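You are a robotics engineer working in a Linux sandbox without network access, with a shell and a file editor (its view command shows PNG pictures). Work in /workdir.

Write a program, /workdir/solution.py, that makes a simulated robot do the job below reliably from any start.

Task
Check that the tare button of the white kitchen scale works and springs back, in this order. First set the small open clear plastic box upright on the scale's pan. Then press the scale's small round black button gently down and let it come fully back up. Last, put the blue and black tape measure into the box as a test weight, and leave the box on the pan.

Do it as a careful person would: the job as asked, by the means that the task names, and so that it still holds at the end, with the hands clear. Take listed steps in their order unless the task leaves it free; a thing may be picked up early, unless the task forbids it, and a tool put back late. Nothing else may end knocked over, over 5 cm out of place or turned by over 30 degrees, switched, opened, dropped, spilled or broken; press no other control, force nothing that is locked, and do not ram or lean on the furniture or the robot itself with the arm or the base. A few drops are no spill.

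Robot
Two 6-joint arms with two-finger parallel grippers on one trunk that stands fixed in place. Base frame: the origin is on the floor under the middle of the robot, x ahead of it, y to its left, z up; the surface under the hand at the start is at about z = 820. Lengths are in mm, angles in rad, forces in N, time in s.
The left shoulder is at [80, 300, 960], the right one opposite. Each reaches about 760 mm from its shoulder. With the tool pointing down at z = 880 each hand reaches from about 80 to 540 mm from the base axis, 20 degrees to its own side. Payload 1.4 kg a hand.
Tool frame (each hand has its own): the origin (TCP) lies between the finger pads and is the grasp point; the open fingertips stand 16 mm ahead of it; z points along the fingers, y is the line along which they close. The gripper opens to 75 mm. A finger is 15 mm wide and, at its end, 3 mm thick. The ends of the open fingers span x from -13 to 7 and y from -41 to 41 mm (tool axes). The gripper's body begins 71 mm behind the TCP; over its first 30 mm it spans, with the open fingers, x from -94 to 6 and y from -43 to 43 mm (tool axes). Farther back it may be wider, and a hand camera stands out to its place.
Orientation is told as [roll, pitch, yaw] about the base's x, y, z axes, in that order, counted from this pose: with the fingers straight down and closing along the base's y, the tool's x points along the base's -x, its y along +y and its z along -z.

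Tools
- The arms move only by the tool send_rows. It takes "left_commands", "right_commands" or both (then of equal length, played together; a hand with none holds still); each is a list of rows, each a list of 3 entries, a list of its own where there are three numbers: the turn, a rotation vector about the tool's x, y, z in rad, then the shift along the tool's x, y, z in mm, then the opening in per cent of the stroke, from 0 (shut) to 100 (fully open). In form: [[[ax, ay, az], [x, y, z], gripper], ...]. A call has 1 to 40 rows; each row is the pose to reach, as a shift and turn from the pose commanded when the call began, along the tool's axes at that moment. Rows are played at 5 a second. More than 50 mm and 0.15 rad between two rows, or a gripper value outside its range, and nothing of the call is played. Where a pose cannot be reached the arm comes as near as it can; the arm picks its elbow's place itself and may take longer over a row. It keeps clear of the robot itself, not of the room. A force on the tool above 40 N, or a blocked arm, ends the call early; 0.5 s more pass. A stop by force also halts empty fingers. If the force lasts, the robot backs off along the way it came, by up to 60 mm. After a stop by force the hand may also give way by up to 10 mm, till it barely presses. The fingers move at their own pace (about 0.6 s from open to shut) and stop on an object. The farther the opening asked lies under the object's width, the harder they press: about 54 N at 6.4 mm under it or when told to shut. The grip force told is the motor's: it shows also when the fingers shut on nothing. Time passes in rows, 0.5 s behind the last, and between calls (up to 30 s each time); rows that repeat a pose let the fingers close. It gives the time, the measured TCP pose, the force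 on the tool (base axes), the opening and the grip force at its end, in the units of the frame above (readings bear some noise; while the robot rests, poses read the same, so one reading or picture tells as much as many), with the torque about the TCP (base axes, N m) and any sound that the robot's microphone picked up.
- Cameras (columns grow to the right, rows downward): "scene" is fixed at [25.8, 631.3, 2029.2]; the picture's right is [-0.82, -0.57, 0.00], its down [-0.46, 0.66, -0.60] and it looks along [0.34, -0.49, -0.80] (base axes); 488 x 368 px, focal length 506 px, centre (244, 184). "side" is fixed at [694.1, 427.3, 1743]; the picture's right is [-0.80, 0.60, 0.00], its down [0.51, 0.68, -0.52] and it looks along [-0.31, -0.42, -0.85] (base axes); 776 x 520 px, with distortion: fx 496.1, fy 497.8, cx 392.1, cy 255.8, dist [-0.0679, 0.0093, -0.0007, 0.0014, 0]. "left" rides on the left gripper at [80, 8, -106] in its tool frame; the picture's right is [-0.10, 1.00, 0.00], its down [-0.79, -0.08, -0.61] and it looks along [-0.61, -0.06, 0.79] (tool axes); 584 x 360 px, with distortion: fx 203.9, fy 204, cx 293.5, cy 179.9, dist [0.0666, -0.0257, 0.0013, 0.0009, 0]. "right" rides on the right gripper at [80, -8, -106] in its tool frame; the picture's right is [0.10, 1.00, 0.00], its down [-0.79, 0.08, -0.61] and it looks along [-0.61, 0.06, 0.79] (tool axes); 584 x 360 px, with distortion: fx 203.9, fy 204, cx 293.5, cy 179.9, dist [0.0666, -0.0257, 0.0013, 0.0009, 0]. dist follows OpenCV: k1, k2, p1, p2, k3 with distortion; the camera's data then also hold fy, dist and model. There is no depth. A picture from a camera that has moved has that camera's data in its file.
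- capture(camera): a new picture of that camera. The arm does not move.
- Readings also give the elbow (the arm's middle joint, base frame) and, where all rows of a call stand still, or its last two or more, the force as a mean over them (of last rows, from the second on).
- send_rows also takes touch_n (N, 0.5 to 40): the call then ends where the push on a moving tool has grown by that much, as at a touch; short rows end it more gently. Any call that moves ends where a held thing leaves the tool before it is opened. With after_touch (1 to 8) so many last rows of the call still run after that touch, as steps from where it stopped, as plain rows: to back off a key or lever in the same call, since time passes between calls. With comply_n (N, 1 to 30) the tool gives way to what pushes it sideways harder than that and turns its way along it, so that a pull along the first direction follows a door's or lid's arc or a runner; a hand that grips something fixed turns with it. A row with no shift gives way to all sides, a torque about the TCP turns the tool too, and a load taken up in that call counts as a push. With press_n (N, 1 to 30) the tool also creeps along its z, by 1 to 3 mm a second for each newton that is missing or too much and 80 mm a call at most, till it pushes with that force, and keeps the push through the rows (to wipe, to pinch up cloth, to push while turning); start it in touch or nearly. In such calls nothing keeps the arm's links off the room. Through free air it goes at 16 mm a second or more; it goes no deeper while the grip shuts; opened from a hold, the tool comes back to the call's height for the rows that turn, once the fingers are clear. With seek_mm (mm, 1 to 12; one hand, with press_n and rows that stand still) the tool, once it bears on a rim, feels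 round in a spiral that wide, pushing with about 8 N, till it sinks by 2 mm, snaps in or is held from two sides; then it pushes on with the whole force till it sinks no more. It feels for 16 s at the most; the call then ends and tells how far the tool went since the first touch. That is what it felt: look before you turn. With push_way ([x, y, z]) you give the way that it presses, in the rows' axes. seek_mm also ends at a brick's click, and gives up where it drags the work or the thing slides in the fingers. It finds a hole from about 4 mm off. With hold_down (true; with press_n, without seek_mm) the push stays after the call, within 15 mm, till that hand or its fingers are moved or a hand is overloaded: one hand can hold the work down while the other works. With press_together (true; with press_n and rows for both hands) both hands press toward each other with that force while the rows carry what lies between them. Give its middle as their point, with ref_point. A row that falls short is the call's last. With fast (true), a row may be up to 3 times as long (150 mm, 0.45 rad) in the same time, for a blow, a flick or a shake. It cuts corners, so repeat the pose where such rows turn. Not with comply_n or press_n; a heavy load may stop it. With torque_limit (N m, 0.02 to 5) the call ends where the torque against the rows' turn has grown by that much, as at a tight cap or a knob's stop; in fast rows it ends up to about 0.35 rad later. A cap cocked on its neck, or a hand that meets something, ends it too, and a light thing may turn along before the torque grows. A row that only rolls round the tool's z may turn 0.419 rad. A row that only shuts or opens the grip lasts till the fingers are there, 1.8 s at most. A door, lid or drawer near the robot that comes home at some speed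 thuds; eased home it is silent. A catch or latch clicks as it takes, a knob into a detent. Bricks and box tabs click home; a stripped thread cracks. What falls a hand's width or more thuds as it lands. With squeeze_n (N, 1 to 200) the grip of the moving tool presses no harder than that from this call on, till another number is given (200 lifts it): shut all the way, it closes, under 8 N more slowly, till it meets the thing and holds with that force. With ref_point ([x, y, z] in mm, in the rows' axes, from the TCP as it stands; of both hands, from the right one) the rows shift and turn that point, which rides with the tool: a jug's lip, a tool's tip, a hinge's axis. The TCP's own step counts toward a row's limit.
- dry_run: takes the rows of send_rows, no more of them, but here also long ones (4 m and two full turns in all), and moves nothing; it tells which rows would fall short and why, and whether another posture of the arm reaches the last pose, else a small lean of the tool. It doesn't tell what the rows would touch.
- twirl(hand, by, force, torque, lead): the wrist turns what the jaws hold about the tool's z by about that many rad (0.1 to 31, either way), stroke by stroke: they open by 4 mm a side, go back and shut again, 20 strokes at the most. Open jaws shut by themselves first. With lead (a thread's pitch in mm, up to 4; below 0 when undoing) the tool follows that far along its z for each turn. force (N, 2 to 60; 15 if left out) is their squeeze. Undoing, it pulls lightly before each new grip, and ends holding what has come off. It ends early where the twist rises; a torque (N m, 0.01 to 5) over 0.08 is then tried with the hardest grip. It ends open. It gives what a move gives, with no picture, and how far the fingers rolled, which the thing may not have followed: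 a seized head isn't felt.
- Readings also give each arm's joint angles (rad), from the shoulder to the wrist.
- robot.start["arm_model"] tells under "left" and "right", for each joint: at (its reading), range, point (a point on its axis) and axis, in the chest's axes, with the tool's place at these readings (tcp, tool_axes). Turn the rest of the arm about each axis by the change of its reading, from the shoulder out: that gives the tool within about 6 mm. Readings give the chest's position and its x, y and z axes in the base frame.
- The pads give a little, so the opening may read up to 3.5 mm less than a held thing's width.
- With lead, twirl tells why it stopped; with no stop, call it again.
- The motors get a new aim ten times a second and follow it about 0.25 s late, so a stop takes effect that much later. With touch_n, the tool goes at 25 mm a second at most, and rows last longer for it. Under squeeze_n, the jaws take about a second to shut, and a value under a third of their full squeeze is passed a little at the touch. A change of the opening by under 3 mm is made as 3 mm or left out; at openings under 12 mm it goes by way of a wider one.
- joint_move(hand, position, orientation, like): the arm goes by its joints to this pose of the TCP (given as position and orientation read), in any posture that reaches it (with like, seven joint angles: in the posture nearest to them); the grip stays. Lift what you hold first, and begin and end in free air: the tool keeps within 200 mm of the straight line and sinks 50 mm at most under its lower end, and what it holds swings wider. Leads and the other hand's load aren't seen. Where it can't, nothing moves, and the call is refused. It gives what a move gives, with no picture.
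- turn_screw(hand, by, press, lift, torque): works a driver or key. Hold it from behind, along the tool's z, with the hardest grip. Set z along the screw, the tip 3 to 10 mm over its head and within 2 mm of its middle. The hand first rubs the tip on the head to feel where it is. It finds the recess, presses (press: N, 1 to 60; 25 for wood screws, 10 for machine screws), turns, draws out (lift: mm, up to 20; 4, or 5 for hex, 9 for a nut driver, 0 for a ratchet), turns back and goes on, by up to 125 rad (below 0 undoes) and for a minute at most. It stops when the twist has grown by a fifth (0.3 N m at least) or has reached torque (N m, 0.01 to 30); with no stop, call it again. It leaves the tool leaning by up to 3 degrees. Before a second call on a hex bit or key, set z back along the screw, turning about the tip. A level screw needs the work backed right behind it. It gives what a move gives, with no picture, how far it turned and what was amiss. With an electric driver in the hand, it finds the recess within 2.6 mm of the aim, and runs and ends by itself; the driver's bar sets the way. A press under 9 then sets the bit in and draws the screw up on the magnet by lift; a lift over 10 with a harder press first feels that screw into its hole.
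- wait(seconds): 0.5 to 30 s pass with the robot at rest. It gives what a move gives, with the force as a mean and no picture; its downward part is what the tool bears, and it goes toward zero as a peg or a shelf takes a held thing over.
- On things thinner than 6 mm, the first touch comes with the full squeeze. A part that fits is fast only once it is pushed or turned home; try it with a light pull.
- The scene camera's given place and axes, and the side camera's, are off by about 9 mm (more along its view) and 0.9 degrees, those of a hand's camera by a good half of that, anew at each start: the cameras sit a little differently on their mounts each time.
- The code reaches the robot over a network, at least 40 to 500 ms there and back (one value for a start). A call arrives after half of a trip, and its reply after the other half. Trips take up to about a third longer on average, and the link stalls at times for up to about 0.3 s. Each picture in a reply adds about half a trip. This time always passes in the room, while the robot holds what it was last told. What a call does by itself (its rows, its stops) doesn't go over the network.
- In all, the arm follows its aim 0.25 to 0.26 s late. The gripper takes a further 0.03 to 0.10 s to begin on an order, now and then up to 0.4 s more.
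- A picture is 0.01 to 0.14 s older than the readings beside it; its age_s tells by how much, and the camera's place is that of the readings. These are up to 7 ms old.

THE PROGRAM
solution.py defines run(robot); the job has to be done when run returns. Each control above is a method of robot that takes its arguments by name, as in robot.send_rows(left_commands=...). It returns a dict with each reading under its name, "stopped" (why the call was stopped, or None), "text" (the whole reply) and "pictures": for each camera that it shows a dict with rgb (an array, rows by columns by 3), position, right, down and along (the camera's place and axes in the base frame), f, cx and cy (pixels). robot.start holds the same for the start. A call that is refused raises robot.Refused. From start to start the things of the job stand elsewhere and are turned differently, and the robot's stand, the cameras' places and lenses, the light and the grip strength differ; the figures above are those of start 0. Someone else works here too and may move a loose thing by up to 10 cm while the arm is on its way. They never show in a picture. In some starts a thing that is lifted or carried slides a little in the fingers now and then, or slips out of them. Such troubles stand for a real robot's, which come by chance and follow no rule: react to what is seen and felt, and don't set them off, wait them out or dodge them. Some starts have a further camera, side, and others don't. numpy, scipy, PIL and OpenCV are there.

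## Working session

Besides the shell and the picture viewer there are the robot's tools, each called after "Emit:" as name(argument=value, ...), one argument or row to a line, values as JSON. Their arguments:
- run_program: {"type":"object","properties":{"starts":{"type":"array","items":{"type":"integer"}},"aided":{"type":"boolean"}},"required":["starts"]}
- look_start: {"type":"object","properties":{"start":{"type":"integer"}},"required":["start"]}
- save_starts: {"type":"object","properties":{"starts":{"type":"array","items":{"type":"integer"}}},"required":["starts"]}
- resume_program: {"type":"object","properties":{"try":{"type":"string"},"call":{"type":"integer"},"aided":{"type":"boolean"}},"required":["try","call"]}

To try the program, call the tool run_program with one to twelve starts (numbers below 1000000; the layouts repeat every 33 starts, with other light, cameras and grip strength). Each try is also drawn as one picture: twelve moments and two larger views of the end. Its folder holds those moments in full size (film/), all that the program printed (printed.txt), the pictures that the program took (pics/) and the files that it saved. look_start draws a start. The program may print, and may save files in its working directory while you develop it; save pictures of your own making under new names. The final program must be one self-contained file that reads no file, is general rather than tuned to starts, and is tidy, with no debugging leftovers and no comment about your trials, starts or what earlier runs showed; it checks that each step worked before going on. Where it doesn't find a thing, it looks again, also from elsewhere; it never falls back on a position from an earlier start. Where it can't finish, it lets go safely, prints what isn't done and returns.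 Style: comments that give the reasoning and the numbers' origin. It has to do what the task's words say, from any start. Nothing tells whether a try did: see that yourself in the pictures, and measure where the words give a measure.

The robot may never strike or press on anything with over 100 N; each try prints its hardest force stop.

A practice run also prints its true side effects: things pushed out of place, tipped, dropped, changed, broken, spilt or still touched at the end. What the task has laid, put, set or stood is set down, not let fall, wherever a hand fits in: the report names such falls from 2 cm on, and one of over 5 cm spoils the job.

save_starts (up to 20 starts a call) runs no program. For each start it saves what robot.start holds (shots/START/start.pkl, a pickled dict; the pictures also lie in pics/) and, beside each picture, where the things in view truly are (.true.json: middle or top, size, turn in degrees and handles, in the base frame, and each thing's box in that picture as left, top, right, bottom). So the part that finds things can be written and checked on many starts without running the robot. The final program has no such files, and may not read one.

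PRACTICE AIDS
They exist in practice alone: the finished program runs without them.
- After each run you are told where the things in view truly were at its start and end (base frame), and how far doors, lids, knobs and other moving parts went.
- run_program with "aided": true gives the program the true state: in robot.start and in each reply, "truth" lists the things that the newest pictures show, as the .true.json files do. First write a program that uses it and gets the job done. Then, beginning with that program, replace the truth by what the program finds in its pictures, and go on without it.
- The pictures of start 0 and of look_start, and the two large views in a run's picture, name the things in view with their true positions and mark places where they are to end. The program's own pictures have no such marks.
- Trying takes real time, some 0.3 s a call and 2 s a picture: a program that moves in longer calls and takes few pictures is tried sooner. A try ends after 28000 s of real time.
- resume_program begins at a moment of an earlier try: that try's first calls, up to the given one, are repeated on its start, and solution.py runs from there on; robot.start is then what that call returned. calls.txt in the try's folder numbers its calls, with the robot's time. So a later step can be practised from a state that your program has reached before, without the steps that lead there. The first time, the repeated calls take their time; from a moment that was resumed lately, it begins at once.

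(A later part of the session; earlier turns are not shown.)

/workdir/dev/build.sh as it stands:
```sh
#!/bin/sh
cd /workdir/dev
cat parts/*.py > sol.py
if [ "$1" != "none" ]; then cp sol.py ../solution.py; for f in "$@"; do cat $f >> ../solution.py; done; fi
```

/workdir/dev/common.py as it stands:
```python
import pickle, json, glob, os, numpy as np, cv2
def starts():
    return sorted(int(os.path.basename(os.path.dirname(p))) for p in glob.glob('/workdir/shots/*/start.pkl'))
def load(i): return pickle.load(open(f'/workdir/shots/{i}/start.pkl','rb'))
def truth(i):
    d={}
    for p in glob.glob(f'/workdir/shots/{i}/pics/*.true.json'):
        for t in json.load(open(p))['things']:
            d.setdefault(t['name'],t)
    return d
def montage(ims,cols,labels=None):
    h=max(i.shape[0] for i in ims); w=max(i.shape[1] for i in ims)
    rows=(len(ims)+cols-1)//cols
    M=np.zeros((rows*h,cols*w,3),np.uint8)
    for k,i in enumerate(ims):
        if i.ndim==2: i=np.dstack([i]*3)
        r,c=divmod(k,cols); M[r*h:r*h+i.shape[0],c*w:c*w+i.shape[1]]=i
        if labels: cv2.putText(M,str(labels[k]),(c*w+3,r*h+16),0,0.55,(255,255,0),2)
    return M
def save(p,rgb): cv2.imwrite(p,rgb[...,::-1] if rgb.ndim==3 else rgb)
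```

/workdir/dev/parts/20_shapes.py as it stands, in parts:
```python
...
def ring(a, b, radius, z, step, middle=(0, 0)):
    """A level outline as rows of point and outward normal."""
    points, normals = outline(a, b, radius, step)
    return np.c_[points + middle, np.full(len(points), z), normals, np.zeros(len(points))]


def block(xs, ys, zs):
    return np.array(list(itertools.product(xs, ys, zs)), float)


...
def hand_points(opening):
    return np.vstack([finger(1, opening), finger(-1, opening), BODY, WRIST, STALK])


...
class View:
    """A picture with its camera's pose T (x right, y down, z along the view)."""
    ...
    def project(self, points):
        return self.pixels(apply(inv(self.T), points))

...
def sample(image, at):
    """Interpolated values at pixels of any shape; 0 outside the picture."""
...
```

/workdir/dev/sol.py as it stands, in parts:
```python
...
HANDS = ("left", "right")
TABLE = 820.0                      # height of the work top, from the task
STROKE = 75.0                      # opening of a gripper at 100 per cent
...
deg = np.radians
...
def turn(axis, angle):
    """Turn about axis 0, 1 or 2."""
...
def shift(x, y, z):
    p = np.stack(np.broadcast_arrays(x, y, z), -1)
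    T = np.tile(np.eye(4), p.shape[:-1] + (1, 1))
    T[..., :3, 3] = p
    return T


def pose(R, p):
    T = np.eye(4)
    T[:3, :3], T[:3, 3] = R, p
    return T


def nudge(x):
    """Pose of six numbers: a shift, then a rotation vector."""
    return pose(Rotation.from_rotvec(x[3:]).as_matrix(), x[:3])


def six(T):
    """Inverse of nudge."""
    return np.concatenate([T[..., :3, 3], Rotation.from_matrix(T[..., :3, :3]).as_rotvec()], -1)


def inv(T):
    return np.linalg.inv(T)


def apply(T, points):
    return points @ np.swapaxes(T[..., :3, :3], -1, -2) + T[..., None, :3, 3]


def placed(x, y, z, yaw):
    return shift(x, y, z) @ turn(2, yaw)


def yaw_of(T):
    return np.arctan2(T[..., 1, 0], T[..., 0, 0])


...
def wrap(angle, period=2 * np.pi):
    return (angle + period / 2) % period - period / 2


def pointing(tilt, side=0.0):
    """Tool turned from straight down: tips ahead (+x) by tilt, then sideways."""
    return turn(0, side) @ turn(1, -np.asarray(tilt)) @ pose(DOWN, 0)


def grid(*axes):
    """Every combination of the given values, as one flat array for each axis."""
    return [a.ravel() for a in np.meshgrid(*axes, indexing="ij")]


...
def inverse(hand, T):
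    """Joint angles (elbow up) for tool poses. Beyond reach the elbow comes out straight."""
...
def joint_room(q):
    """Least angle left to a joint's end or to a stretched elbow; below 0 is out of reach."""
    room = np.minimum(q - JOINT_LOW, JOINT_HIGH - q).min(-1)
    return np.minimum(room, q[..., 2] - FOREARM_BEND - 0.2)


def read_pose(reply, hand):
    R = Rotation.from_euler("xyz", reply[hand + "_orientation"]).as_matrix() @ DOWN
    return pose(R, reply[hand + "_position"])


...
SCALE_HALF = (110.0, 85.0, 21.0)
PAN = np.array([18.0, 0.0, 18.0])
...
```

View /workdir/dev/z.png

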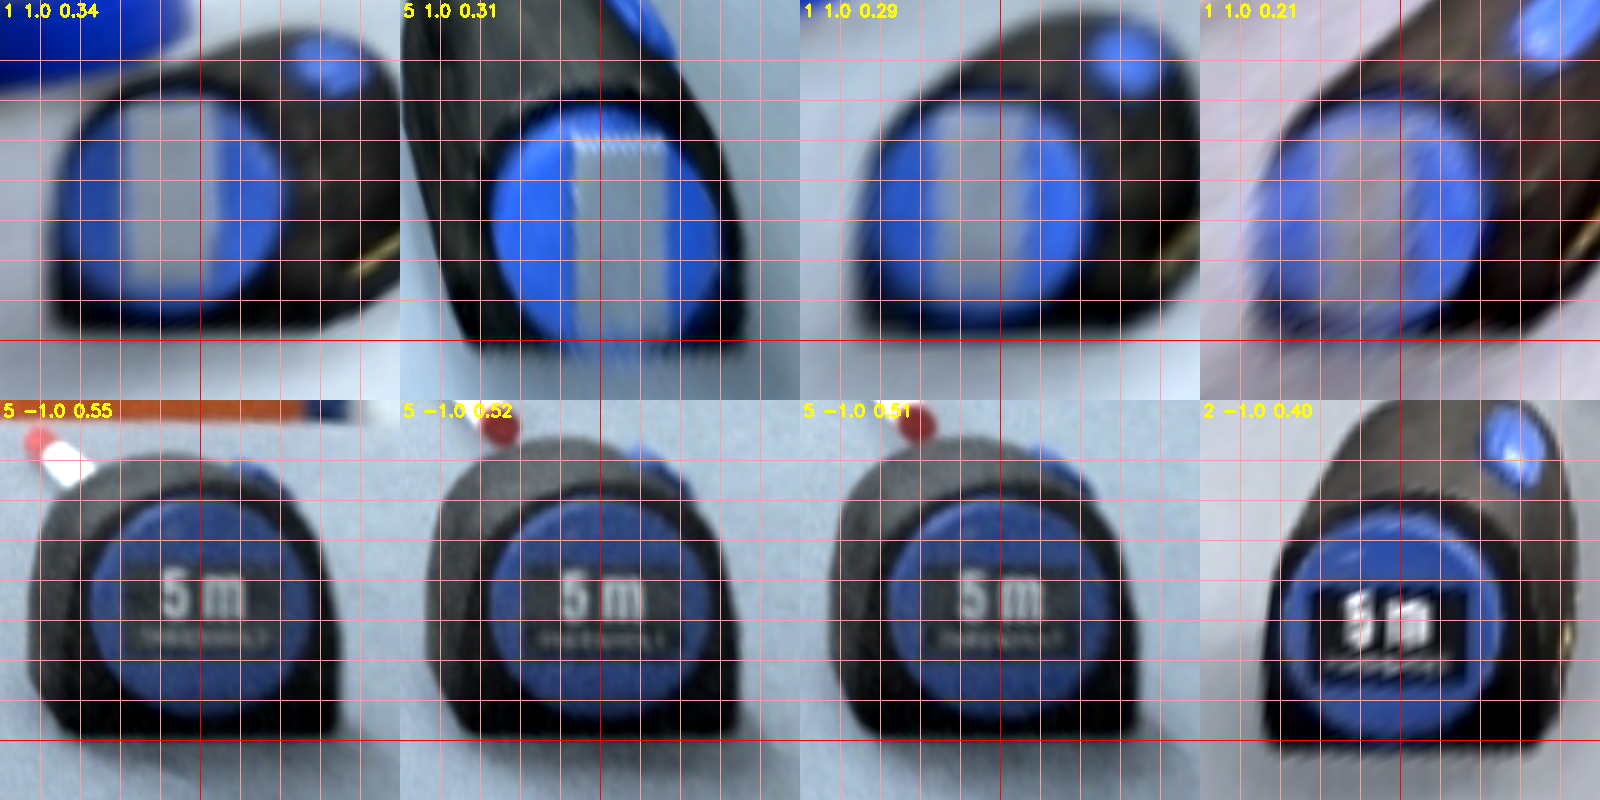

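```bash
cd /workdir/dev
cat > t10.py <<'E'
from t6 import *
out=pickle.load(open('calviews.pkl','rb')); ims=[];L=[]
for st,V in out.items():
    b=truth(st)['small lidded box']; T=placed(*b['centre'][:2],TABLE,deg(b['yaw']))
    for z in (60,1):
        X,Y=np.meshgrid(np.arange(-100,100,.4),np.arange(60,-60,-.4)); P=apply(T,np.dstack([X,Y,np.full_like(X,z)]))
        acc=np.zeros(X.shape);n=np.zeros(X.shape)+1e-6
        for v in V:
            if v.name!='right': continue
            at=v.project(P); g=v.grey; hp=cv2.GaussianBlur(g,(0,0),.6)-cv2.GaussianBlur(g,(0,0),6)
            w=sample(v.free,at)*(v.focal[0]/np.linalg.norm(T[:3,3]-v.T[:3,3]))**2; acc+=w*np.clip(sample(hp,at),-10,10); n+=w
        im=np.dstack([np.clip(128+acc/n*18,0,255).astype(np.uint8)]*3).copy()
        R=ring(81,45,20,60,8) if z==60 else ring(68,34,14,1,8)
        for p in R: cv2.circle(im,(int((p[0]+100)/.4),int((60-p[1])/.4)),1,(255,0,0),-1)
        ims.append(im); L.append(f'{st} z{z}')
save('z.png',montage(ims,4,L))
E
python t10.py
```

```text
(no output)
```

View /workdir/dev/z.png

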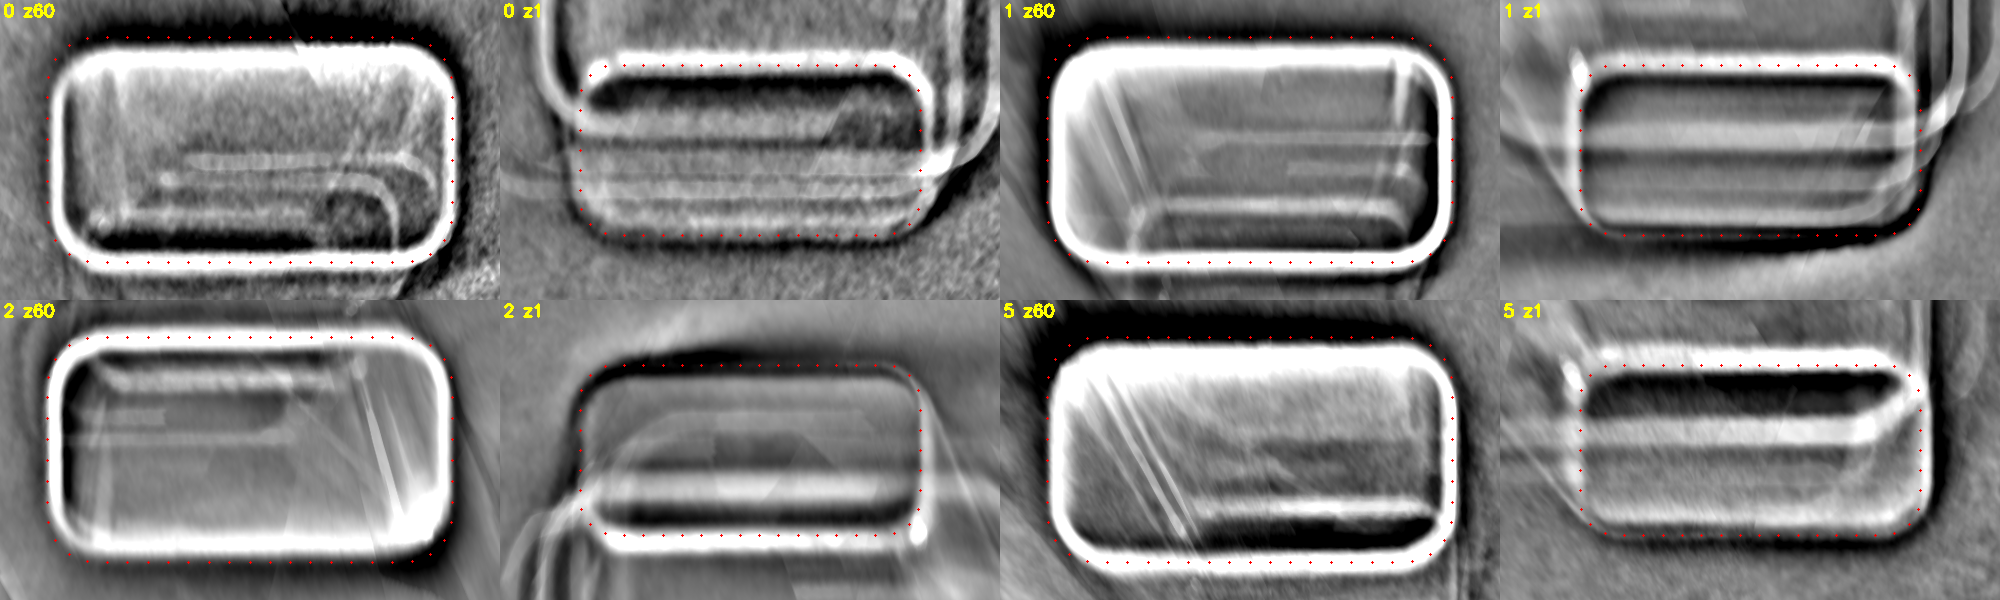

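```bash
cd /workdir/dev; cat > parts/40_things.py <<'E'
# ---------------------------------------------------------------- box and tape measure
# Measured from level views. The box is 162 x 90 x 61 over its rim and tapers to
# a floor of 136 x 68. The tape measure is a D, 68 long and 67 high, 29 thick
# (32 over its clip), with a blue disc on each face.

BOX_HEIGHT = 61.0
BOX_FLOOR = 2.0
BOX_TOP, BOX_FOOT = np.array([78.5, 42.5, 20.0]), np.array([68.0, 34.0, 14.0])  # half sides, corner radius
TAPE_RADIUS, TAPE_HALF = 33.5, 15.0
TAPE_HUB = np.array([0.0, 0.0, 33.0])


def box_wall(z):
    """Half sides and corner radius of the wall at a height."""
    share = np.clip(np.asarray(z) / BOX_HEIGHT, 0, 1)
    return [foot + (top - foot) * share for foot, top in zip(BOX_FOOT, BOX_TOP)]


def tape_profile(count):
    angles = np.linspace(0, np.pi, count)
    arc = np.c_[np.cos(angles), np.sin(angles)] * TAPE_RADIUS + TAPE_HUB[::2]
    return np.vstack([arc, block((-TAPE_RADIUS, TAPE_RADIUS), (0, 16), [0])[:, :2]])


POINTS = {"box": np.vstack([ring(*box_wall(z), z, 15)[:, :3] for z in (0, 20, 40, BOX_HEIGHT)]),
          "tape": np.array([(x, y, z) for x, z in tape_profile(9) for y in (-TAPE_HALF, TAPE_HALF)]),
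          "scale": np.vstack([ring(*SCALE_HALF, z, 30)[:, :3] for z in (0, PAN[2])])}
MIDDLE = {"box": np.array([0, 0, BOX_HEIGHT / 2]), "tape": TAPE_HUB, "scale": PAN * [0, 0, 1]}


def middle(thing, T):
    return apply(T, MIDDLE[thing][None])[..., 0, :]


def rounded(x, y, a, b, radius):
    """Signed distance to a rounded rectangle."""
    dx, dy = np.abs(x) - a + radius, np.abs(y) - b + radius
    return np.hypot(np.maximum(dx, 0), np.maximum(dy, 0)) + np.minimum(np.maximum(dx, dy), 0) - radius


def gap(thing, T, points):
    """Signed distance from points to a thing at pose T."""
    x, y, z = np.moveaxis(apply(inv(T), points), -1, 0)
    if thing == "scale":
        beside, beyond = rounded(x, y, *SCALE_HALF), z - PAN[2]
    elif thing == "box":
        beside, beyond = np.abs(rounded(x, y, *box_wall(z))) - 2, z - BOX_HEIGHT
    else:
        beside, beyond = np.maximum(np.hypot(x, np.maximum(z - TAPE_HUB[2], 0)) - TAPE_RADIUS, -z), np.abs(y) - TAPE_HALF
    return np.hypot(np.maximum(beside, 0), np.maximum(beyond, 0)) + np.minimum(np.maximum(beside, beyond), 0)


def clearance(points, things):
    """Least distance from each cloud of points to the table and the things."""
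    gaps = [gap(thing, T, points) for thing, T in things.items()]
    return np.min(gaps + [points[..., 2] - TABLE], axis=0).min(-1)


def resting(thing, T, height):
    """The poses T, raised or lowered until the thing touches a level surface."""
    return shift(0, 0, height - apply(T, POINTS[thing])[..., 2].min(-1)) @ T


E
cat > parts/50_plans.py <<'E'
# ---------------------------------------------------------------- plans
# Pointing straight down a hand reaches some 450 mm from its shoulder, and each
# 10 degrees of tilt add 45 mm. So grips and placings are chosen by search, by a
# cost in which 1 stands for "noticeably worse".

OPEN = {"box": 50.0, "tape": STROKE}     # opening on the way to a grip
LET_GO = {"box": 26.0, "tape": 42.0}     # just enough to come free, also between the box's walls
HOVER = 65.0                             # above a grip: the fingertips clear the thing by about 30 mm
TILTS = deg(np.arange(-10, 66, 5))


def reach_cost(hand, tools, rise):
    """Cost of standing at tool poses and of going straight up from them."""
    room = np.minimum(*(joint_room(inverse(hand, shift(0, 0, z) @ tools)) for z in (-5, rise)))
    return np.where(room > 0.05, (np.maximum(0.35 - room, 0) / 0.2) ** 2, np.inf)


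def tight_cost(room, least, ample):
    return np.where(room > least, 2 * (np.maximum(ample - room, 0) / (ample - least)) ** 2, np.inf)


def overhang_cost(points, edge):
    """Cost of low parts of the hand that reach out past x = edge, where other things may stand."""
    return (np.minimum(points[..., 0] - edge, TABLE + CLUTTER - points[..., 2]).max(-1).clip(0) / 30) ** 2


def box_grips():
    """Pinches of a wall, square to its slope, 16 mm under the rim: as aimed, as held, and their cost."""
    wall, along, flip, tilt = grid(np.arange(4), np.linspace(-1, 1, 5), [0, np.pi], TILTS)
    axis = 1 - wall % 2
    z = BOX_HEIGHT - 16
    out = np.array(box_wall(z))[axis]
    slope = np.arctan2((BOX_TOP - BOX_FOOT)[axis], BOX_HEIGHT)
    # A tilted finger lies across the wall from 16 mm ahead of the TCP to where it passes the rim.
    straight = (BOX_TOP - BOX_TOP[2])[1 - axis] - 10 - 14 * np.abs(np.tan(tilt))
    x = along * straight.clip(0) + np.cos(flip) * 4 * np.tan(tilt)
    grips = turn(2, wall * np.pi / 2) @ shift(x, out, z) @ turn(0, -slope) @ turn(2, flip) @ pointing(tilt)
    return grips, grips, 0.3 * (1 - axis) + 0.3 * along ** 2 + ((tilt - deg(25)) / deg(35)) ** 2


def tape_grips():
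    """Grips of both faces, above the middle of weight. Fingers that come in askew right the case between them."""
    flip, tilt, side = grid([0, np.pi], TILTS, deg(np.arange(-30, 31, 10)))
    at = shift(*TAPE_HUB) @ turn(2, flip)
    held = at @ shift(0, 0, 14.0) @ pointing(tilt)
    return at @ turn(0, side) @ inv(at) @ held, held, (side / deg(14)) ** 2 + ((tilt - deg(20)) / deg(40)) ** 2


def box_goals(scale):
    """The box on the pan, turned any way; off its middle only where the arm needs it."""
    x, y, yaw = grid([0, -10], [-10, 0, 10], deg(np.arange(0, 360, 10)))
    return scale @ shift(*PAN) @ placed(x, y, 0, yaw), (x ** 2 + y ** 2) / 10 ** 2


def tape_goals(box):
    """The tape measure standing in the box, about in line with it."""
    x, flip, skew = grid([-20, 0, 20], [0, np.pi], deg([-14, -7, 0, 7, 14]))
    return box @ placed(x, 0, BOX_FLOOR, flip + skew), (x / 25) ** 2 + (skew / deg(12)) ** 2


def others(things, thing):
    return {name: T for name, T in things.items() if name != thing}


def put_cost(hand, thing, tools, things):
    """Cost of setting a thing down with the tool at these poses, and of opening there."""
    points = apply(tools, hand_points(LET_GO[thing]))
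    return tight_cost(clearance(points, others(things, thing)), 2, 8 if thing == "tape" else 20)


def choose(thing, things, goals, goal_cost, hands=HANDS):
    """The cheapest way to bring a thing to one of the goals: cost, hand, tool pose at the grip, goal."""
    aimed, held, grip_cost = GRIPS[thing]
    at = things[thing]
    picks = at @ aimed
    points = apply(picks, hand_points(OPEN[thing]))
    grip_cost = (grip_cost + tight_cost(clearance(points, others(things, thing)), 8, 25)
                 + tight_cost(gap(thing, at, points).min(-1), 3, 8)
                 + overhang_cost(points, apply(at, POINTS[thing])[:, 0].max()))
    spin = (wrap(yaw_of(goals) - yaw_of(at)) / deg(120)) ** 2
    best = (np.inf, None, None, None)
    for hand in hands:
        cost = grip_cost + reach_cost(hand, picks, HOVER)
        usable = np.argsort(cost)[:min(np.isfinite(cost).sum(), 150)]
        puts = goals @ held[usable, None]
        cost = cost[usable, None] + goal_cost + spin + reach_cost(hand, puts, RISE[thing])
        order = np.argsort(cost, axis=None)[:min(np.isfinite(cost).sum(), 150)]
        i, j = np.unravel_index(order, cost.shape)
        cost = cost[i, j] + put_cost(hand, thing, puts[i, j], things)
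        for k in np.argsort(cost)[:20]:
            grip, goal = held[usable[i[k]]], goals[j[k]]
            if cost[k] < best[0] and joint_room(inverse(hand, carry_way(thing, at, goal, things) @ grip)).min() > 0.02:
                best = (cost[k], hand, picks[usable[i[k]]], goal)
    return best


def carry_way(thing, start, goal, things):
    """Poses of a carried thing up to above its goal: as low as is safe, so that a slip does little harm.

    Other things stand behind the scale, so it is first drawn in to the goal's
    distance, and turned only then.
    """
    a, b = start[:3, 3], goal[:3, 3]
    corner = np.array([min(a[0], b[0]), a[1], a[2]])
    way = [pose(start[:3, :3], p) for p in np.linspace(a, corner, int((a[0] - corner[0]) / 20) + 1)]
    spin = six(inv(start) @ goal)[3:]
    for share in np.linspace(0, 1, int(max(np.linalg.norm(b - corner) / 20, np.linalg.norm(spin) / 0.07)) + 2)[1:]:
        way.append(pose((start @ nudge(np.r_[0, 0, 0, spin * share]))[:3, :3], corner + (b - corner) * share))
    way = np.array(way)
    points = apply(way, POINTS[thing])
    floor = np.full(len(way), TABLE + 10.0)  # something flat may lie on the way
    for name, T in others(things, thing).items():
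        cloud = apply(T, POINTS[name])
        near = gap(name, T, points * [1, 1, 0] + [0, 0, middle(name, T)[2] - 5]).min(-1) < 30
        floor[near] = np.maximum(floor[near], cloud[:, 2].max())
    # Rise by 15 mm a step at most, and stay up.
    floor = np.maximum.accumulate((floor[None] - 15 * np.abs(np.subtract(*np.indices((len(way),) * 2)))).max(1))
    return resting(thing, way, floor + CARRY_GAP)


CLUTTER = 150.0     # what stands about on the top is lower than this
CARRY_GAP = 22.0
RISE = {"box": HOVER, "tape": BOX_HEIGHT + CARRY_GAP}
GRIPS = {"box": box_grips(), "tape": tape_grips()}


def plan_tape(things, hands=HANDS):
    return choose("tape", things, *tape_goals(things["box"]), hands)


def box_goals_for_tape(things):
    """The box's goals, each with the cost of then bringing the tape measure into it."""
    goals, cost = box_goals(things["scale"])
    if "tape" in things:
        yaws = deg(np.arange(0, 180, 10))
        on_pan = things["scale"] @ shift(*PAN) @ turn(2, yaws)
        then = np.array([plan_tape({**things, "box": box})[0] for box in on_pan])
        cost = cost + np.resize(np.minimum(then, 50), len(cost))
    return goals, cost


E
./build.sh none; cat > t11.py <<'E'
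from common import *; from sol import *
import time,sys,glob,json
np.set_printoptions(precision=1,suppress=True,linewidth=200)
def world(i):
    t=truth(i); p=t['kitchen scale pan']['top']
    return {'scale':placed(p[0]-18,p[1],TABLE,0.),'box':placed(*t['small lidded box']['centre'][:2],TABLE,deg(t['small lidded box']['yaw'])),'tape':placed(*t['tape measure']['centre'][:2],TABLE,deg(t['tape measure']['yaw']))}
def clutter(i):
    C={}
    for p in glob.glob(f'/workdir/shots/{i}/pics/*.true.json'):
        for t in json.load(open(p))['things']:
            if t['name'] in('thread cone','wide funnel','glass storage jar','lid'): C[(t['name'],*t['centre'][:2])]=(t['centre'][:2],t['size'][0]/2,t['foot_top_z'][1])
    return C
def cgap(P,C):
    P=P.reshape(-1,3); return min((float(np.hypot(np.maximum(np.hypot(*(P[:,:2]-c).T)-r,0),np.maximum(P[:,2]-z,0)).min().round()),k[0][:4]) for k,(c,r,z) in C.items())
def tl(T): return round(float(np.degrees(np.arccos(-T[2,2]))))
if __name__=='__main__':
  for i in starts()[:31]:
    W=world(i); C=clutter(i); t0=time.time()
    c,h,pick,goal=choose('box',W,*box_goals_for_tape(W))
    if h is None: print(i,'no box plan'); continue
    way=carry_way('box',W['box'],goal,W); g=inv(W['box'])@pick
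    s=f"{i} box {c:.1f} {h[0]} tilt {tl(pick)} at {g[:2,3]} yaw {np.degrees(wrap(yaw_of(goal),np.pi)):.0f} spin {np.degrees(wrap(yaw_of(goal)-yaw_of(W['box']))):.0f} off {goal[:2,3]-W['scale'][:2,3]-[18,0]} gap {cgap(apply(way,POINTS['box']),C)} {cgap(apply(np.concatenate([way@g,[pick,goal@g]]),hand_points(50)),C)}"
    W['box']=goal; c,h,pick,goal=plan_tape(W)
    if h is None: print(s,'no tape plan'); continue
    way=carry_way('tape',W['tape'],goal,W); g=inv(W['tape'])@pick
    print(s,f"| tape {c:.1f} {h[0]} tilt {tl(pick)} side {np.degrees(np.arcsin(pick[2,1])):.0f} spin {np.degrees(wrap(yaw_of(goal)-yaw_of(W['tape']))):.0f} {cgap(apply(np.concatenate([way@g,[pick,goal@g]]),hand_points(75)),C)} t {time.time()-t0:.1f}")
E
python t11.py
```

```text
0 box 2.5 r tilt 41 at [ 15.  -40.3] yaw -80 spin 31 off [0. 0.] gap (60.0, 'wide') (99.0, 'wide') | tape 2.2 l tilt 41 side 10 spin -5 (70.0, 'wide') t 0.2
1 box 1.3 r tilt 41 at [ -3.4 -40.3] yaw 20 spin -35 off [0. 0.] gap (29.0, 'wide') (97.0, 'wide') | tape 1.0 l tilt 40 side 0 spin 11 (77.0, 'wide') t 0.2
2 box 5.9 r tilt 36 at [-16.5  40.3] yaw 50 spin 0 off [0. 0.] gap (42.0, 'wide') (119.0, 'wide') | tape 5.8 r tilt 53 side -20 spin 5 (73.0, 'wide') t 0.1
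3 box 53.1 r tilt 56 at [-75.7  -5.7] yaw 80 spin -22 off [-10.   0.] gap (178.0, 'thre') (297.0, 'thre') no tape plan
4 box 50.0 r tilt 31 at [  2.3 -40.3] yaw 0 spin 2 off [0. 0.] gap (32.0, 'wide') (73.0, 'lid') no tape plan
5 box 1.6 r tilt 46 at [-4.  40.3] yaw -10 spin -56 off [0. 0.] gap (33.0, 'wide') (88.0, 'lid') | tape 1.0 l tilt 40 side 0 spin -13 (99.0, 'wide') t 0.2Traceback (most recent call last):
  File "/workdir/dev/t11.py", line 22, in <module>
    s=f"{i} box {c:.1f} {h[0]} tilt {tl(pick)} at {g[:2,3]} yaw {np.degrees(wrap(yaw_of(goal),np.pi)):.0f} spin {np.degrees(wrap(yaw_of(goal)-yaw_of(W['box']))):.0f} off {goal[:2,3]-W['scale'][:2,3]-[18,0]} gap {cgap(apply(way,POINTS['box']),C)} {cgap(apply(np.concatenate([way@g,[pick,goal@g]]),hand_points(50)),C)}"
                                                                                                                                                                                                                    ~~~~^^^^^^^^^^^^^^^^^^^^^^^^^^^^
  File "/workdir/dev/t11.py", line 14, in cgap
    P=P.reshape(-1,3); return min((float(np.hypot(np.maximum(np.hypot(*(P[:,:2]-c).T)-r,0),np.maximum(P[:,2]-z,0)).min().round()),k[0][:4]) for k,(c,r,z) in C.items())
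                              ~~~^^^^^^^^^^^^^^^^^^^^^^^^^^^^^^^^^^^^^^^^^^^^^^^^^^^^^^^^^^^^^^^^^^^^^^^^^^^^^^^^^^^^^^^^^^^^^^^^^^^^^^^^^^^^^^^^^^^^^^^^^^^^^^^^^^^^^^
ValueError: min() iterable argument is empty
```

```bash
cd /workdir/dev; sed -i 's/P=P.reshape(-1,3); return min(/P=P.reshape(-1,3); return (999,"") if not C else min(/' t11.py; python t11.py; cat > t12.py <<'E'
from t11 import *
import sys
for i in map(int,sys.argv[1:]):
    W=world(i); aimed,held,gc=GRIPS['tape']; picks=W['tape']@aimed; pts=apply(picks,hand_points(75))
    flip,tilt,side=grid([0,180],np.degrees(TILTS),np.arange(-30,31,10))
    for h in HANDS:
        q=inverse(h,picks); r=joint_room(q); r2=joint_room(inverse(h,shift(0,0,65)@picks)); k=np.argsort(-np.minimum(r,r2))[:4]
        for j in k: print(i,h,flip[j],round(tilt[j]),side[j],'room',r[j].round(2),r2[j].round(2),'clear',clearance(pts[j],others(W,'tape')).round(),'self',gap('tape',W['tape'],pts[j]).min().round(),np.array2string(q[j],precision=2))
E
python t12.py 3 4
```

```text
0 box 2.5 r tilt 41 at [ 15.  -40.3] yaw -80 spin 31 off [0. 0.] gap (60.0, 'wide') (99.0, 'wide') | tape 2.2 l tilt 41 side 10 spin -5 (70.0, 'wide') t 0.2
1 box 1.3 r tilt 41 at [ -3.4 -40.3] yaw 20 spin -35 off [0. 0.] gap (29.0, 'wide') (97.0, 'wide') | tape 1.0 l tilt 40 side 0 spin 11 (77.0, 'wide') t 0.2
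2 box 5.9 r tilt 36 at [-16.5  40.3] yaw 50 spin 0 off [0. 0.] gap (42.0, 'wide') (119.0, 'wide') | tape 5.8 r tilt 53 side -20 spin 5 (73.0, 'wide') t 0.1
3 box 53.1 r tilt 56 at [-75.7  -5.7] yaw 80 spin -22 off [-10.   0.] gap (178.0, 'thre') (297.0, 'thre') no tape plan
4 box 50.0 r tilt 31 at [  2.3 -40.3] yaw 0 spin 2 off [0. 0.] gap (32.0, 'wide') (73.0, 'lid') no tape plan
5 box 1.6 r tilt 46 at [-4.  40.3] yaw -10 spin -56 off [0. 0.] gap (33.0, 'wide') (88.0, 'lid') | tape 1.0 l tilt 40 side 0 spin -13 (99.0, 'wide') t 0.2
6 box 3.1 r tilt 36 at [16.5 40.3] yaw -30 spin 29 off [0. 0.] gap (999, '') (999, '') | tape 2.9 l tilt 46 side 10 spin 40 (999, '') t 0.1
7 box 1.1 r tilt 26 at [-1.9 40.3] yaw -40 spin -14 off [0. 0.] gap (272.0, 'thre') (316.0, 'thre') | tape 1.1 l tilt 40 side 0 spin -8 (110.0, 'thre') t 0.2
8 box 3.4 r tilt 41 at [75.7 -3.4] yaw -10 spin 81 off [0. 0.] gap (29.0, 'wide') (97.0, 'wide') | tape 2.5 l tilt 36 side -10 spin -80 (97.0, 'wide') t 0.2
9 box 3.2 r tilt 50 at [11.1 40.3] yaw 0 spin 26 off [0. 0.] gap (157.0, 'thre') (239.0, 'thre') | tape 2.6 l tilt 46 side -10 spin -72 (183.0, 'thre') t 0.2
10 box 2.8 r tilt 31 at [  2.3 -40.3] yaw -30 spin -48 off [0. 0.] gap (34.0, 'wide') (94.0, 'wide') | tape 2.6 l tilt 45 side 0 spin 26 (109.0, 'wide') t 0.2
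11 box 1.3 r tilt 41 at [-15.  -40.3] yaw 0 spin -5 off [0. 0.] gap (35.0, 'wide') (108.0, 'wide') | tape 1.0 l tilt 35 side 0 spin 26 (35.0, 'thre') t 0.2
12 box 1.4 r tilt 41 at [ 3.4 40.3] yaw -70 spin 24 off [0. 0.] gap (50.0, 'wide') (98.0, 'wide') | tape 1.1 l tilt 35 side 0 spin -67 (63.0, 'wide') t 0.2
13 box 4.7 r tilt 36 at [  2.8 -40.3] yaw -40 spin -38 off [0. 0.] gap (32.0, 'wide') (99.0, 'wide') | tape 4.5 l tilt 51 side 10 spin 45 (102.0, 'wide') t 0.3
14 box 3.9 r tilt 31 at [-2.3 40.3] yaw -40 spin -12 off [0. 0.] gap (32.0, 'wide') (86.0, 'lid') | tape 3.9 l tilt 46 side 10 spin 48 (102.0, 'wide') t 0.2
15 box 2.9 r tilt 36 at [-16.5 -40.3] yaw -10 spin -40 off [0. 0.] gap (32.0, 'wide') (110.0, 'wide') | tape 2.6 l tilt 27 side 10 spin 79 (92.0, 'wide') t 0.2
17 box 50.2 r tilt 36 at [-16.5 -40.3] yaw -40 spin -2 off [0. 0.] gap (999, '') (999, '') no tape plan
18 box 2.5 r tilt 31 at [  2.3 -40.3] yaw -20 spin -43 off [0. 0.] gap (30.0, 'wide') (92.0, 'wide') | tape 2.3 l tilt 31 side 10 spin 57 (93.0, 'wide') t 0.2
19 box 2.7 r tilt 26 at [-1.9 40.3] yaw -40 spin -3 off [0. 0.] gap (291.0, 'thre') (334.0, 'thre') | tape 2.7 l tilt 50 side 0 spin -32 (182.0, 'thre') t 0.2
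20 box 1.9 r tilt 26 at [-1.9 40.3] yaw -20 spin 52 off [0. 0.] gap (258.0, 'thre') (308.0, 'thre') | tape 1.7 l tilt 41 side -10 spin -20 (240.0, 'thre') t 0.2
21 box 2.2 r tilt 26 at [ -1.9 -40.3] yaw 40 spin 48 off [0. 0.] gap (299.0, 'thre') (304.0, 'thre') | tape 2.0 r tilt 36 side -10 spin -20 (251.0, 'thre') t 0.2
22 box 1.4 r tilt 36 at [-2.8 40.3] yaw -30 spin 30 off [0. 0.] gap (223.0, 'thre') (277.0, 'thre') | tape 1.2 l tilt 45 side 0 spin -14 (224.0, 'thre') t 0.2
23 box 3.6 r tilt 41 at [75.7  3.4] yaw -60 spin 68 off [0. 0.] gap (180.0, 'thre') (210.0, 'thre') | tape 2.8 l tilt 51 side 10 spin -2 (29.0, 'thre') t 0.2
24 box 2.4 r tilt 27 at [75.7 -1.9] yaw 0 spin 75 off [0. 0.] gap (35.0, 'wide') (146.0, 'wide') | tape 1.7 l tilt 41 side -10 spin -42 (63.0, 'thre') t 0.2
25 box 2.8 r tilt 41 at [-3.4 40.3] yaw -40 spin 53 off [0. 0.] gap (242.0, 'thre') (291.0, 'thre') | tape 2.4 l tilt 46 side 10 spin 35 (244.0, 'thre') t 0.2
26 box 3.3 r tilt 46 at [-13.2 -40.3] yaw -20 spin -75 off [0. 0.] gap (140.0, 'glas') (147.0, 'lid') | tape 2.4 l tilt 45 side 0 spin -15 (234.0, 'lid') t 0.2
27 box 4.0 r tilt 46 at [ 13.2 -40.3] yaw 40 spin 3 off [0. 0.] gap (27.0, 'glas') (106.0, 'lid') | tape 3.6 r tilt 51 side 10 spin 12 (171.0, 'lid') t 0.1
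29 box 2.2 r tilt 31 at [  2.3 -40.3] yaw -30 spin 49 off [0. 0.] gap (30.0, 'wide') (94.0, 'wide') | tape 2.0 l tilt 31 side 10 spin 36 (87.0, 'wide') t 0.2
30 box 3.2 r tilt 41 at [15.  40.3] yaw -10 spin -15 off [0. 0.] gap (80.0, 'glas') (141.0, 'lid') | tape 2.9 l tilt 50 side 0 spin -32 (233.0, 'lid') t 0.2
31 box 2.4 r tilt 41 at [ 3.4 40.3] yaw -80 spin 9 off [0. 0.] gap (35.0, 'glas') (81.0, 'glas') | tape 2.1 l tilt 36 side 10 spin -1 (69.0, 'wide') t 0.2
32 box 50.2 r tilt 36 at [16.5 40.3] yaw 0 spin -5 off [0. 0.] gap (311.0, 'thre') (377.0, 'thre') no tape plan
3 left 180 55 -30 room 1.24 1.15 clear 10.0 self 8.0 [ 0.08  0.72  1.68 -0.29  1.86  0.79]
3 left 180 60 -30 room 1.13 1.16 clear 0.0 self 8.0 [ 0.1   0.73  1.73 -0.4   1.94  0.78]
3 left 180 50 -30 room 1.17 1.07 clear 11.0 self 8.0 [ 0.06  0.73  1.61 -0.17  1.78  0.79]
3 left 180 60 -20 room 1.06 1.06 clear 2.0 self 12.0 [ 0.14  0.75  1.62 -0.25  2.04  0.67]
3 right 180 -10 10 room -0.2 -0.2 clear 23.0 self 18.0 [0.71 1.42 0.24 1.64 1.38 0.09]
3 right 180 -10 20 room -0.2 -0.2 clear 17.0 self 12.0 [0.68 1.43 0.24 1.63 1.21 0.03]
3 right 180 -10 30 room -0.2 -0.2 clear 10.0 self 9.0 [ 0.65  1.44  0.24  1.63  1.05 -0.04]
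3 right 180 -10 0 room -0.2 -0.2 clear 30.0 self 22.0 [0.74 1.42 0.24 1.66 1.55 0.15]
4 left 0 -10 30 room 0.71 0.71 clear 10.0 self 9.0 [ 0.38  0.64  1.6   0.43  1.87 -1.34]
4 left 0 -5 30 room 0.68 0.68 clear 11.0 self 9.0 [ 0.35  0.61  1.64  0.4   1.77 -1.37]
4 left 0 0 30 room 0.65 0.65 clear 11.0 self 9.0 [ 0.32  0.58  1.67  0.37  1.67 -1.4 ]
4 left 0 5 30 room 0.62 0.62 clear 11.0 self 9.0 [ 0.29  0.56  1.7   0.36  1.57 -1.43]
4 right 180 65 -30 room 0.56 0.47 clear -28.0 self 8.0 [ 0.72  1.14  1.   -0.15  1.11 -0.76]
4 right 180 60 -30 room 0.48 0.35 clear -18.0 self 8.0 [ 0.74  1.15  0.92 -0.01  1.19 -0.78]
4 right 180 65 -20 room 0.37 0.21 clear -27.0 self 12.0 [ 0.7   1.2   0.81  0.04  1.03 -0.64]
4 right 180 55 -30 room 0.37 0.18 clear -8.0 self 8.0 [ 0.76  1.17  0.81  0.13  1.27 -0.79]
```

```bash
cd /workdir/dev; cat > t12.py <<'E'
from t11 import *
import sys
for i in map(int,sys.argv[1:]):
    W=world(i); aimed,held,gc=GRIPS['tape']; picks=W['tape']@aimed; pts=apply(picks,hand_points(75))
    flip,tilt,side=grid([0,180],np.degrees(TILTS),np.arange(-30,31,10))
    for h in HANDS:
        r=np.minimum(joint_room(inverse(h,picks)),joint_room(inverse(h,shift(0,0,65)@picks))); cl=clearance(pts,others(W,'tape'))
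        ok=(r>.05)&(cl>8)
        yaws=deg(np.arange(0,360,10)); box=W['scale']@shift(*PAN)@turn(2,yaws); puts=box@shift(0,0,2)@held[:,None]
        r2=np.minimum(joint_room(inverse(h,puts)),joint_room(inverse(h,shift(0,0,83)@puts)))
        c2=clearance(apply(box[0]@shift(0,0,2)@held,hand_points(42)),{'box':box[0]}); c3=clearance(apply(box[0]@shift(0,0,2)@held,hand_points(42)),{'scale':W['scale']})
        print(i,h,'pick tilts',sorted(set(tilt[ok].round().astype(int).tolist())),'reach only',sorted(set(tilt[r>.05].round().astype(int).tolist())),'put tilts',sorted(set(tilt[r2.max(1)>.05].round().astype(int).tolist())))
print(np.c_[tilt,c2,c3][(side==0)&(flip==0)].T)
E
python t12.py 3 4 17 32
```

```text
3 left pick tilts [20, 25, 30, 35, 40, 45, 50, 55] reach only [20, 25, 30, 35, 40, 45, 50, 55, 60, 65] put tilts [60, 65]
3 right pick tilts [] reach only [] put tilts [65]
4 left pick tilts [-10, -5, 0, 5, 10, 15, 20, 25, 30, 35, 40, 45, 50, 55] reach only [-10, -5, 0, 5, 10, 15, 20, 25, 30, 35, 40, 45, 50, 55, 60] put tilts [25, 30, 35, 40, 45, 50, 55, 60, 65]
4 right pick tilts [] reach only [55, 60, 65] put tilts [35, 40, 45, 50, 55, 60, 65]
17 left pick tilts [] reach only [] put tilts []
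17 right pick tilts [45] reach only [45, 50, 55, 60, 65] put tilts [40, 45, 50, 55, 60, 65]
32 left pick tilts [15, 20, 25, 30, 35, 40, 45, 50, 55] reach only [15, 20, 25, 30, 35, 40, 45, 50, 55, 60, 65] put tilts [60, 65]
32 right pick tilts [40, 45, 50, 55] reach only [40, 45, 50, 55, 60, 65] put tilts [40, 45, 50, 55, 60, 65]
[[-10.   -5.    0.    5.   10.   15.   20.   25.   30.   35.   40.   45.   50.   55.   60.   65. ]
 [  4.6   6.4   7.2   7.1   7.    6.9   6.3   5.5   4.9   4.5   4.3   4.1   2.6   0.5   0.1  -0.6]
 [ 32.2  32.5  33.   32.5  32.   31.7  31.6  31.5  31.6  31.9  32.2  32.7  33.4  24.2  12.5   3.9]]
```

```bash
cd /workdir/dev; cat > t13.py <<'E'
from t6 import *
out=pickle.load(open('calviews.pkl','rb')); ims=[]
V=[v for v in out[2] if v.name=='right']
for op in (75,37,0):
    vs=[v for v in V if abs(v.opening-op)<5]; im=np.median([v.rgb for v in vs],axis=0); im=np.clip(255*(im/255)**.5,0,255).astype(np.uint8); v=vs[0]
    im=cv2.resize(im,None,fx=1.6,fy=1.6,interpolation=cv2.INTER_CUBIC); ims.append(im)
# side camera crops of the hands
C=[]
for i in starts():
    s=load(i)
    for n in ('side',):
        v=View(n,s['pictures'][n])
        for h in HANDS:
            T=read_pose(s,h); c=apply(T,np.array([[-20,0,-50.]])); u=v.project(c)[0]; d=np.linalg.norm(c-v.T[:3,3]); e=(c[0]-v.T[:3,3])/d
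            if 60<u[0]<700 and 60<u[1]<460: C.append((v.focal[0]/d*np.hypot(e[0],e[1]),i,h,v,u,d))
C.sort(key=lambda c:-c[0]); cr=[]
for _,i,h,v,u,d in C[:6]:
    k=300/(220*v.focal[0]/d); im=cv2.warpAffine(v.rgb,np.array([[k,0,155-u[0]*k],[0,k,144-u[1]*k]]),(311,288),flags=cv2.INTER_CUBIC); cr.append(np.clip(255*(im/255)**.55,0,255).astype(np.uint8))
save('z.png',montage(ims+[montage(cr,3)],2))
E
python t13.py
```

```text
(no output)
```

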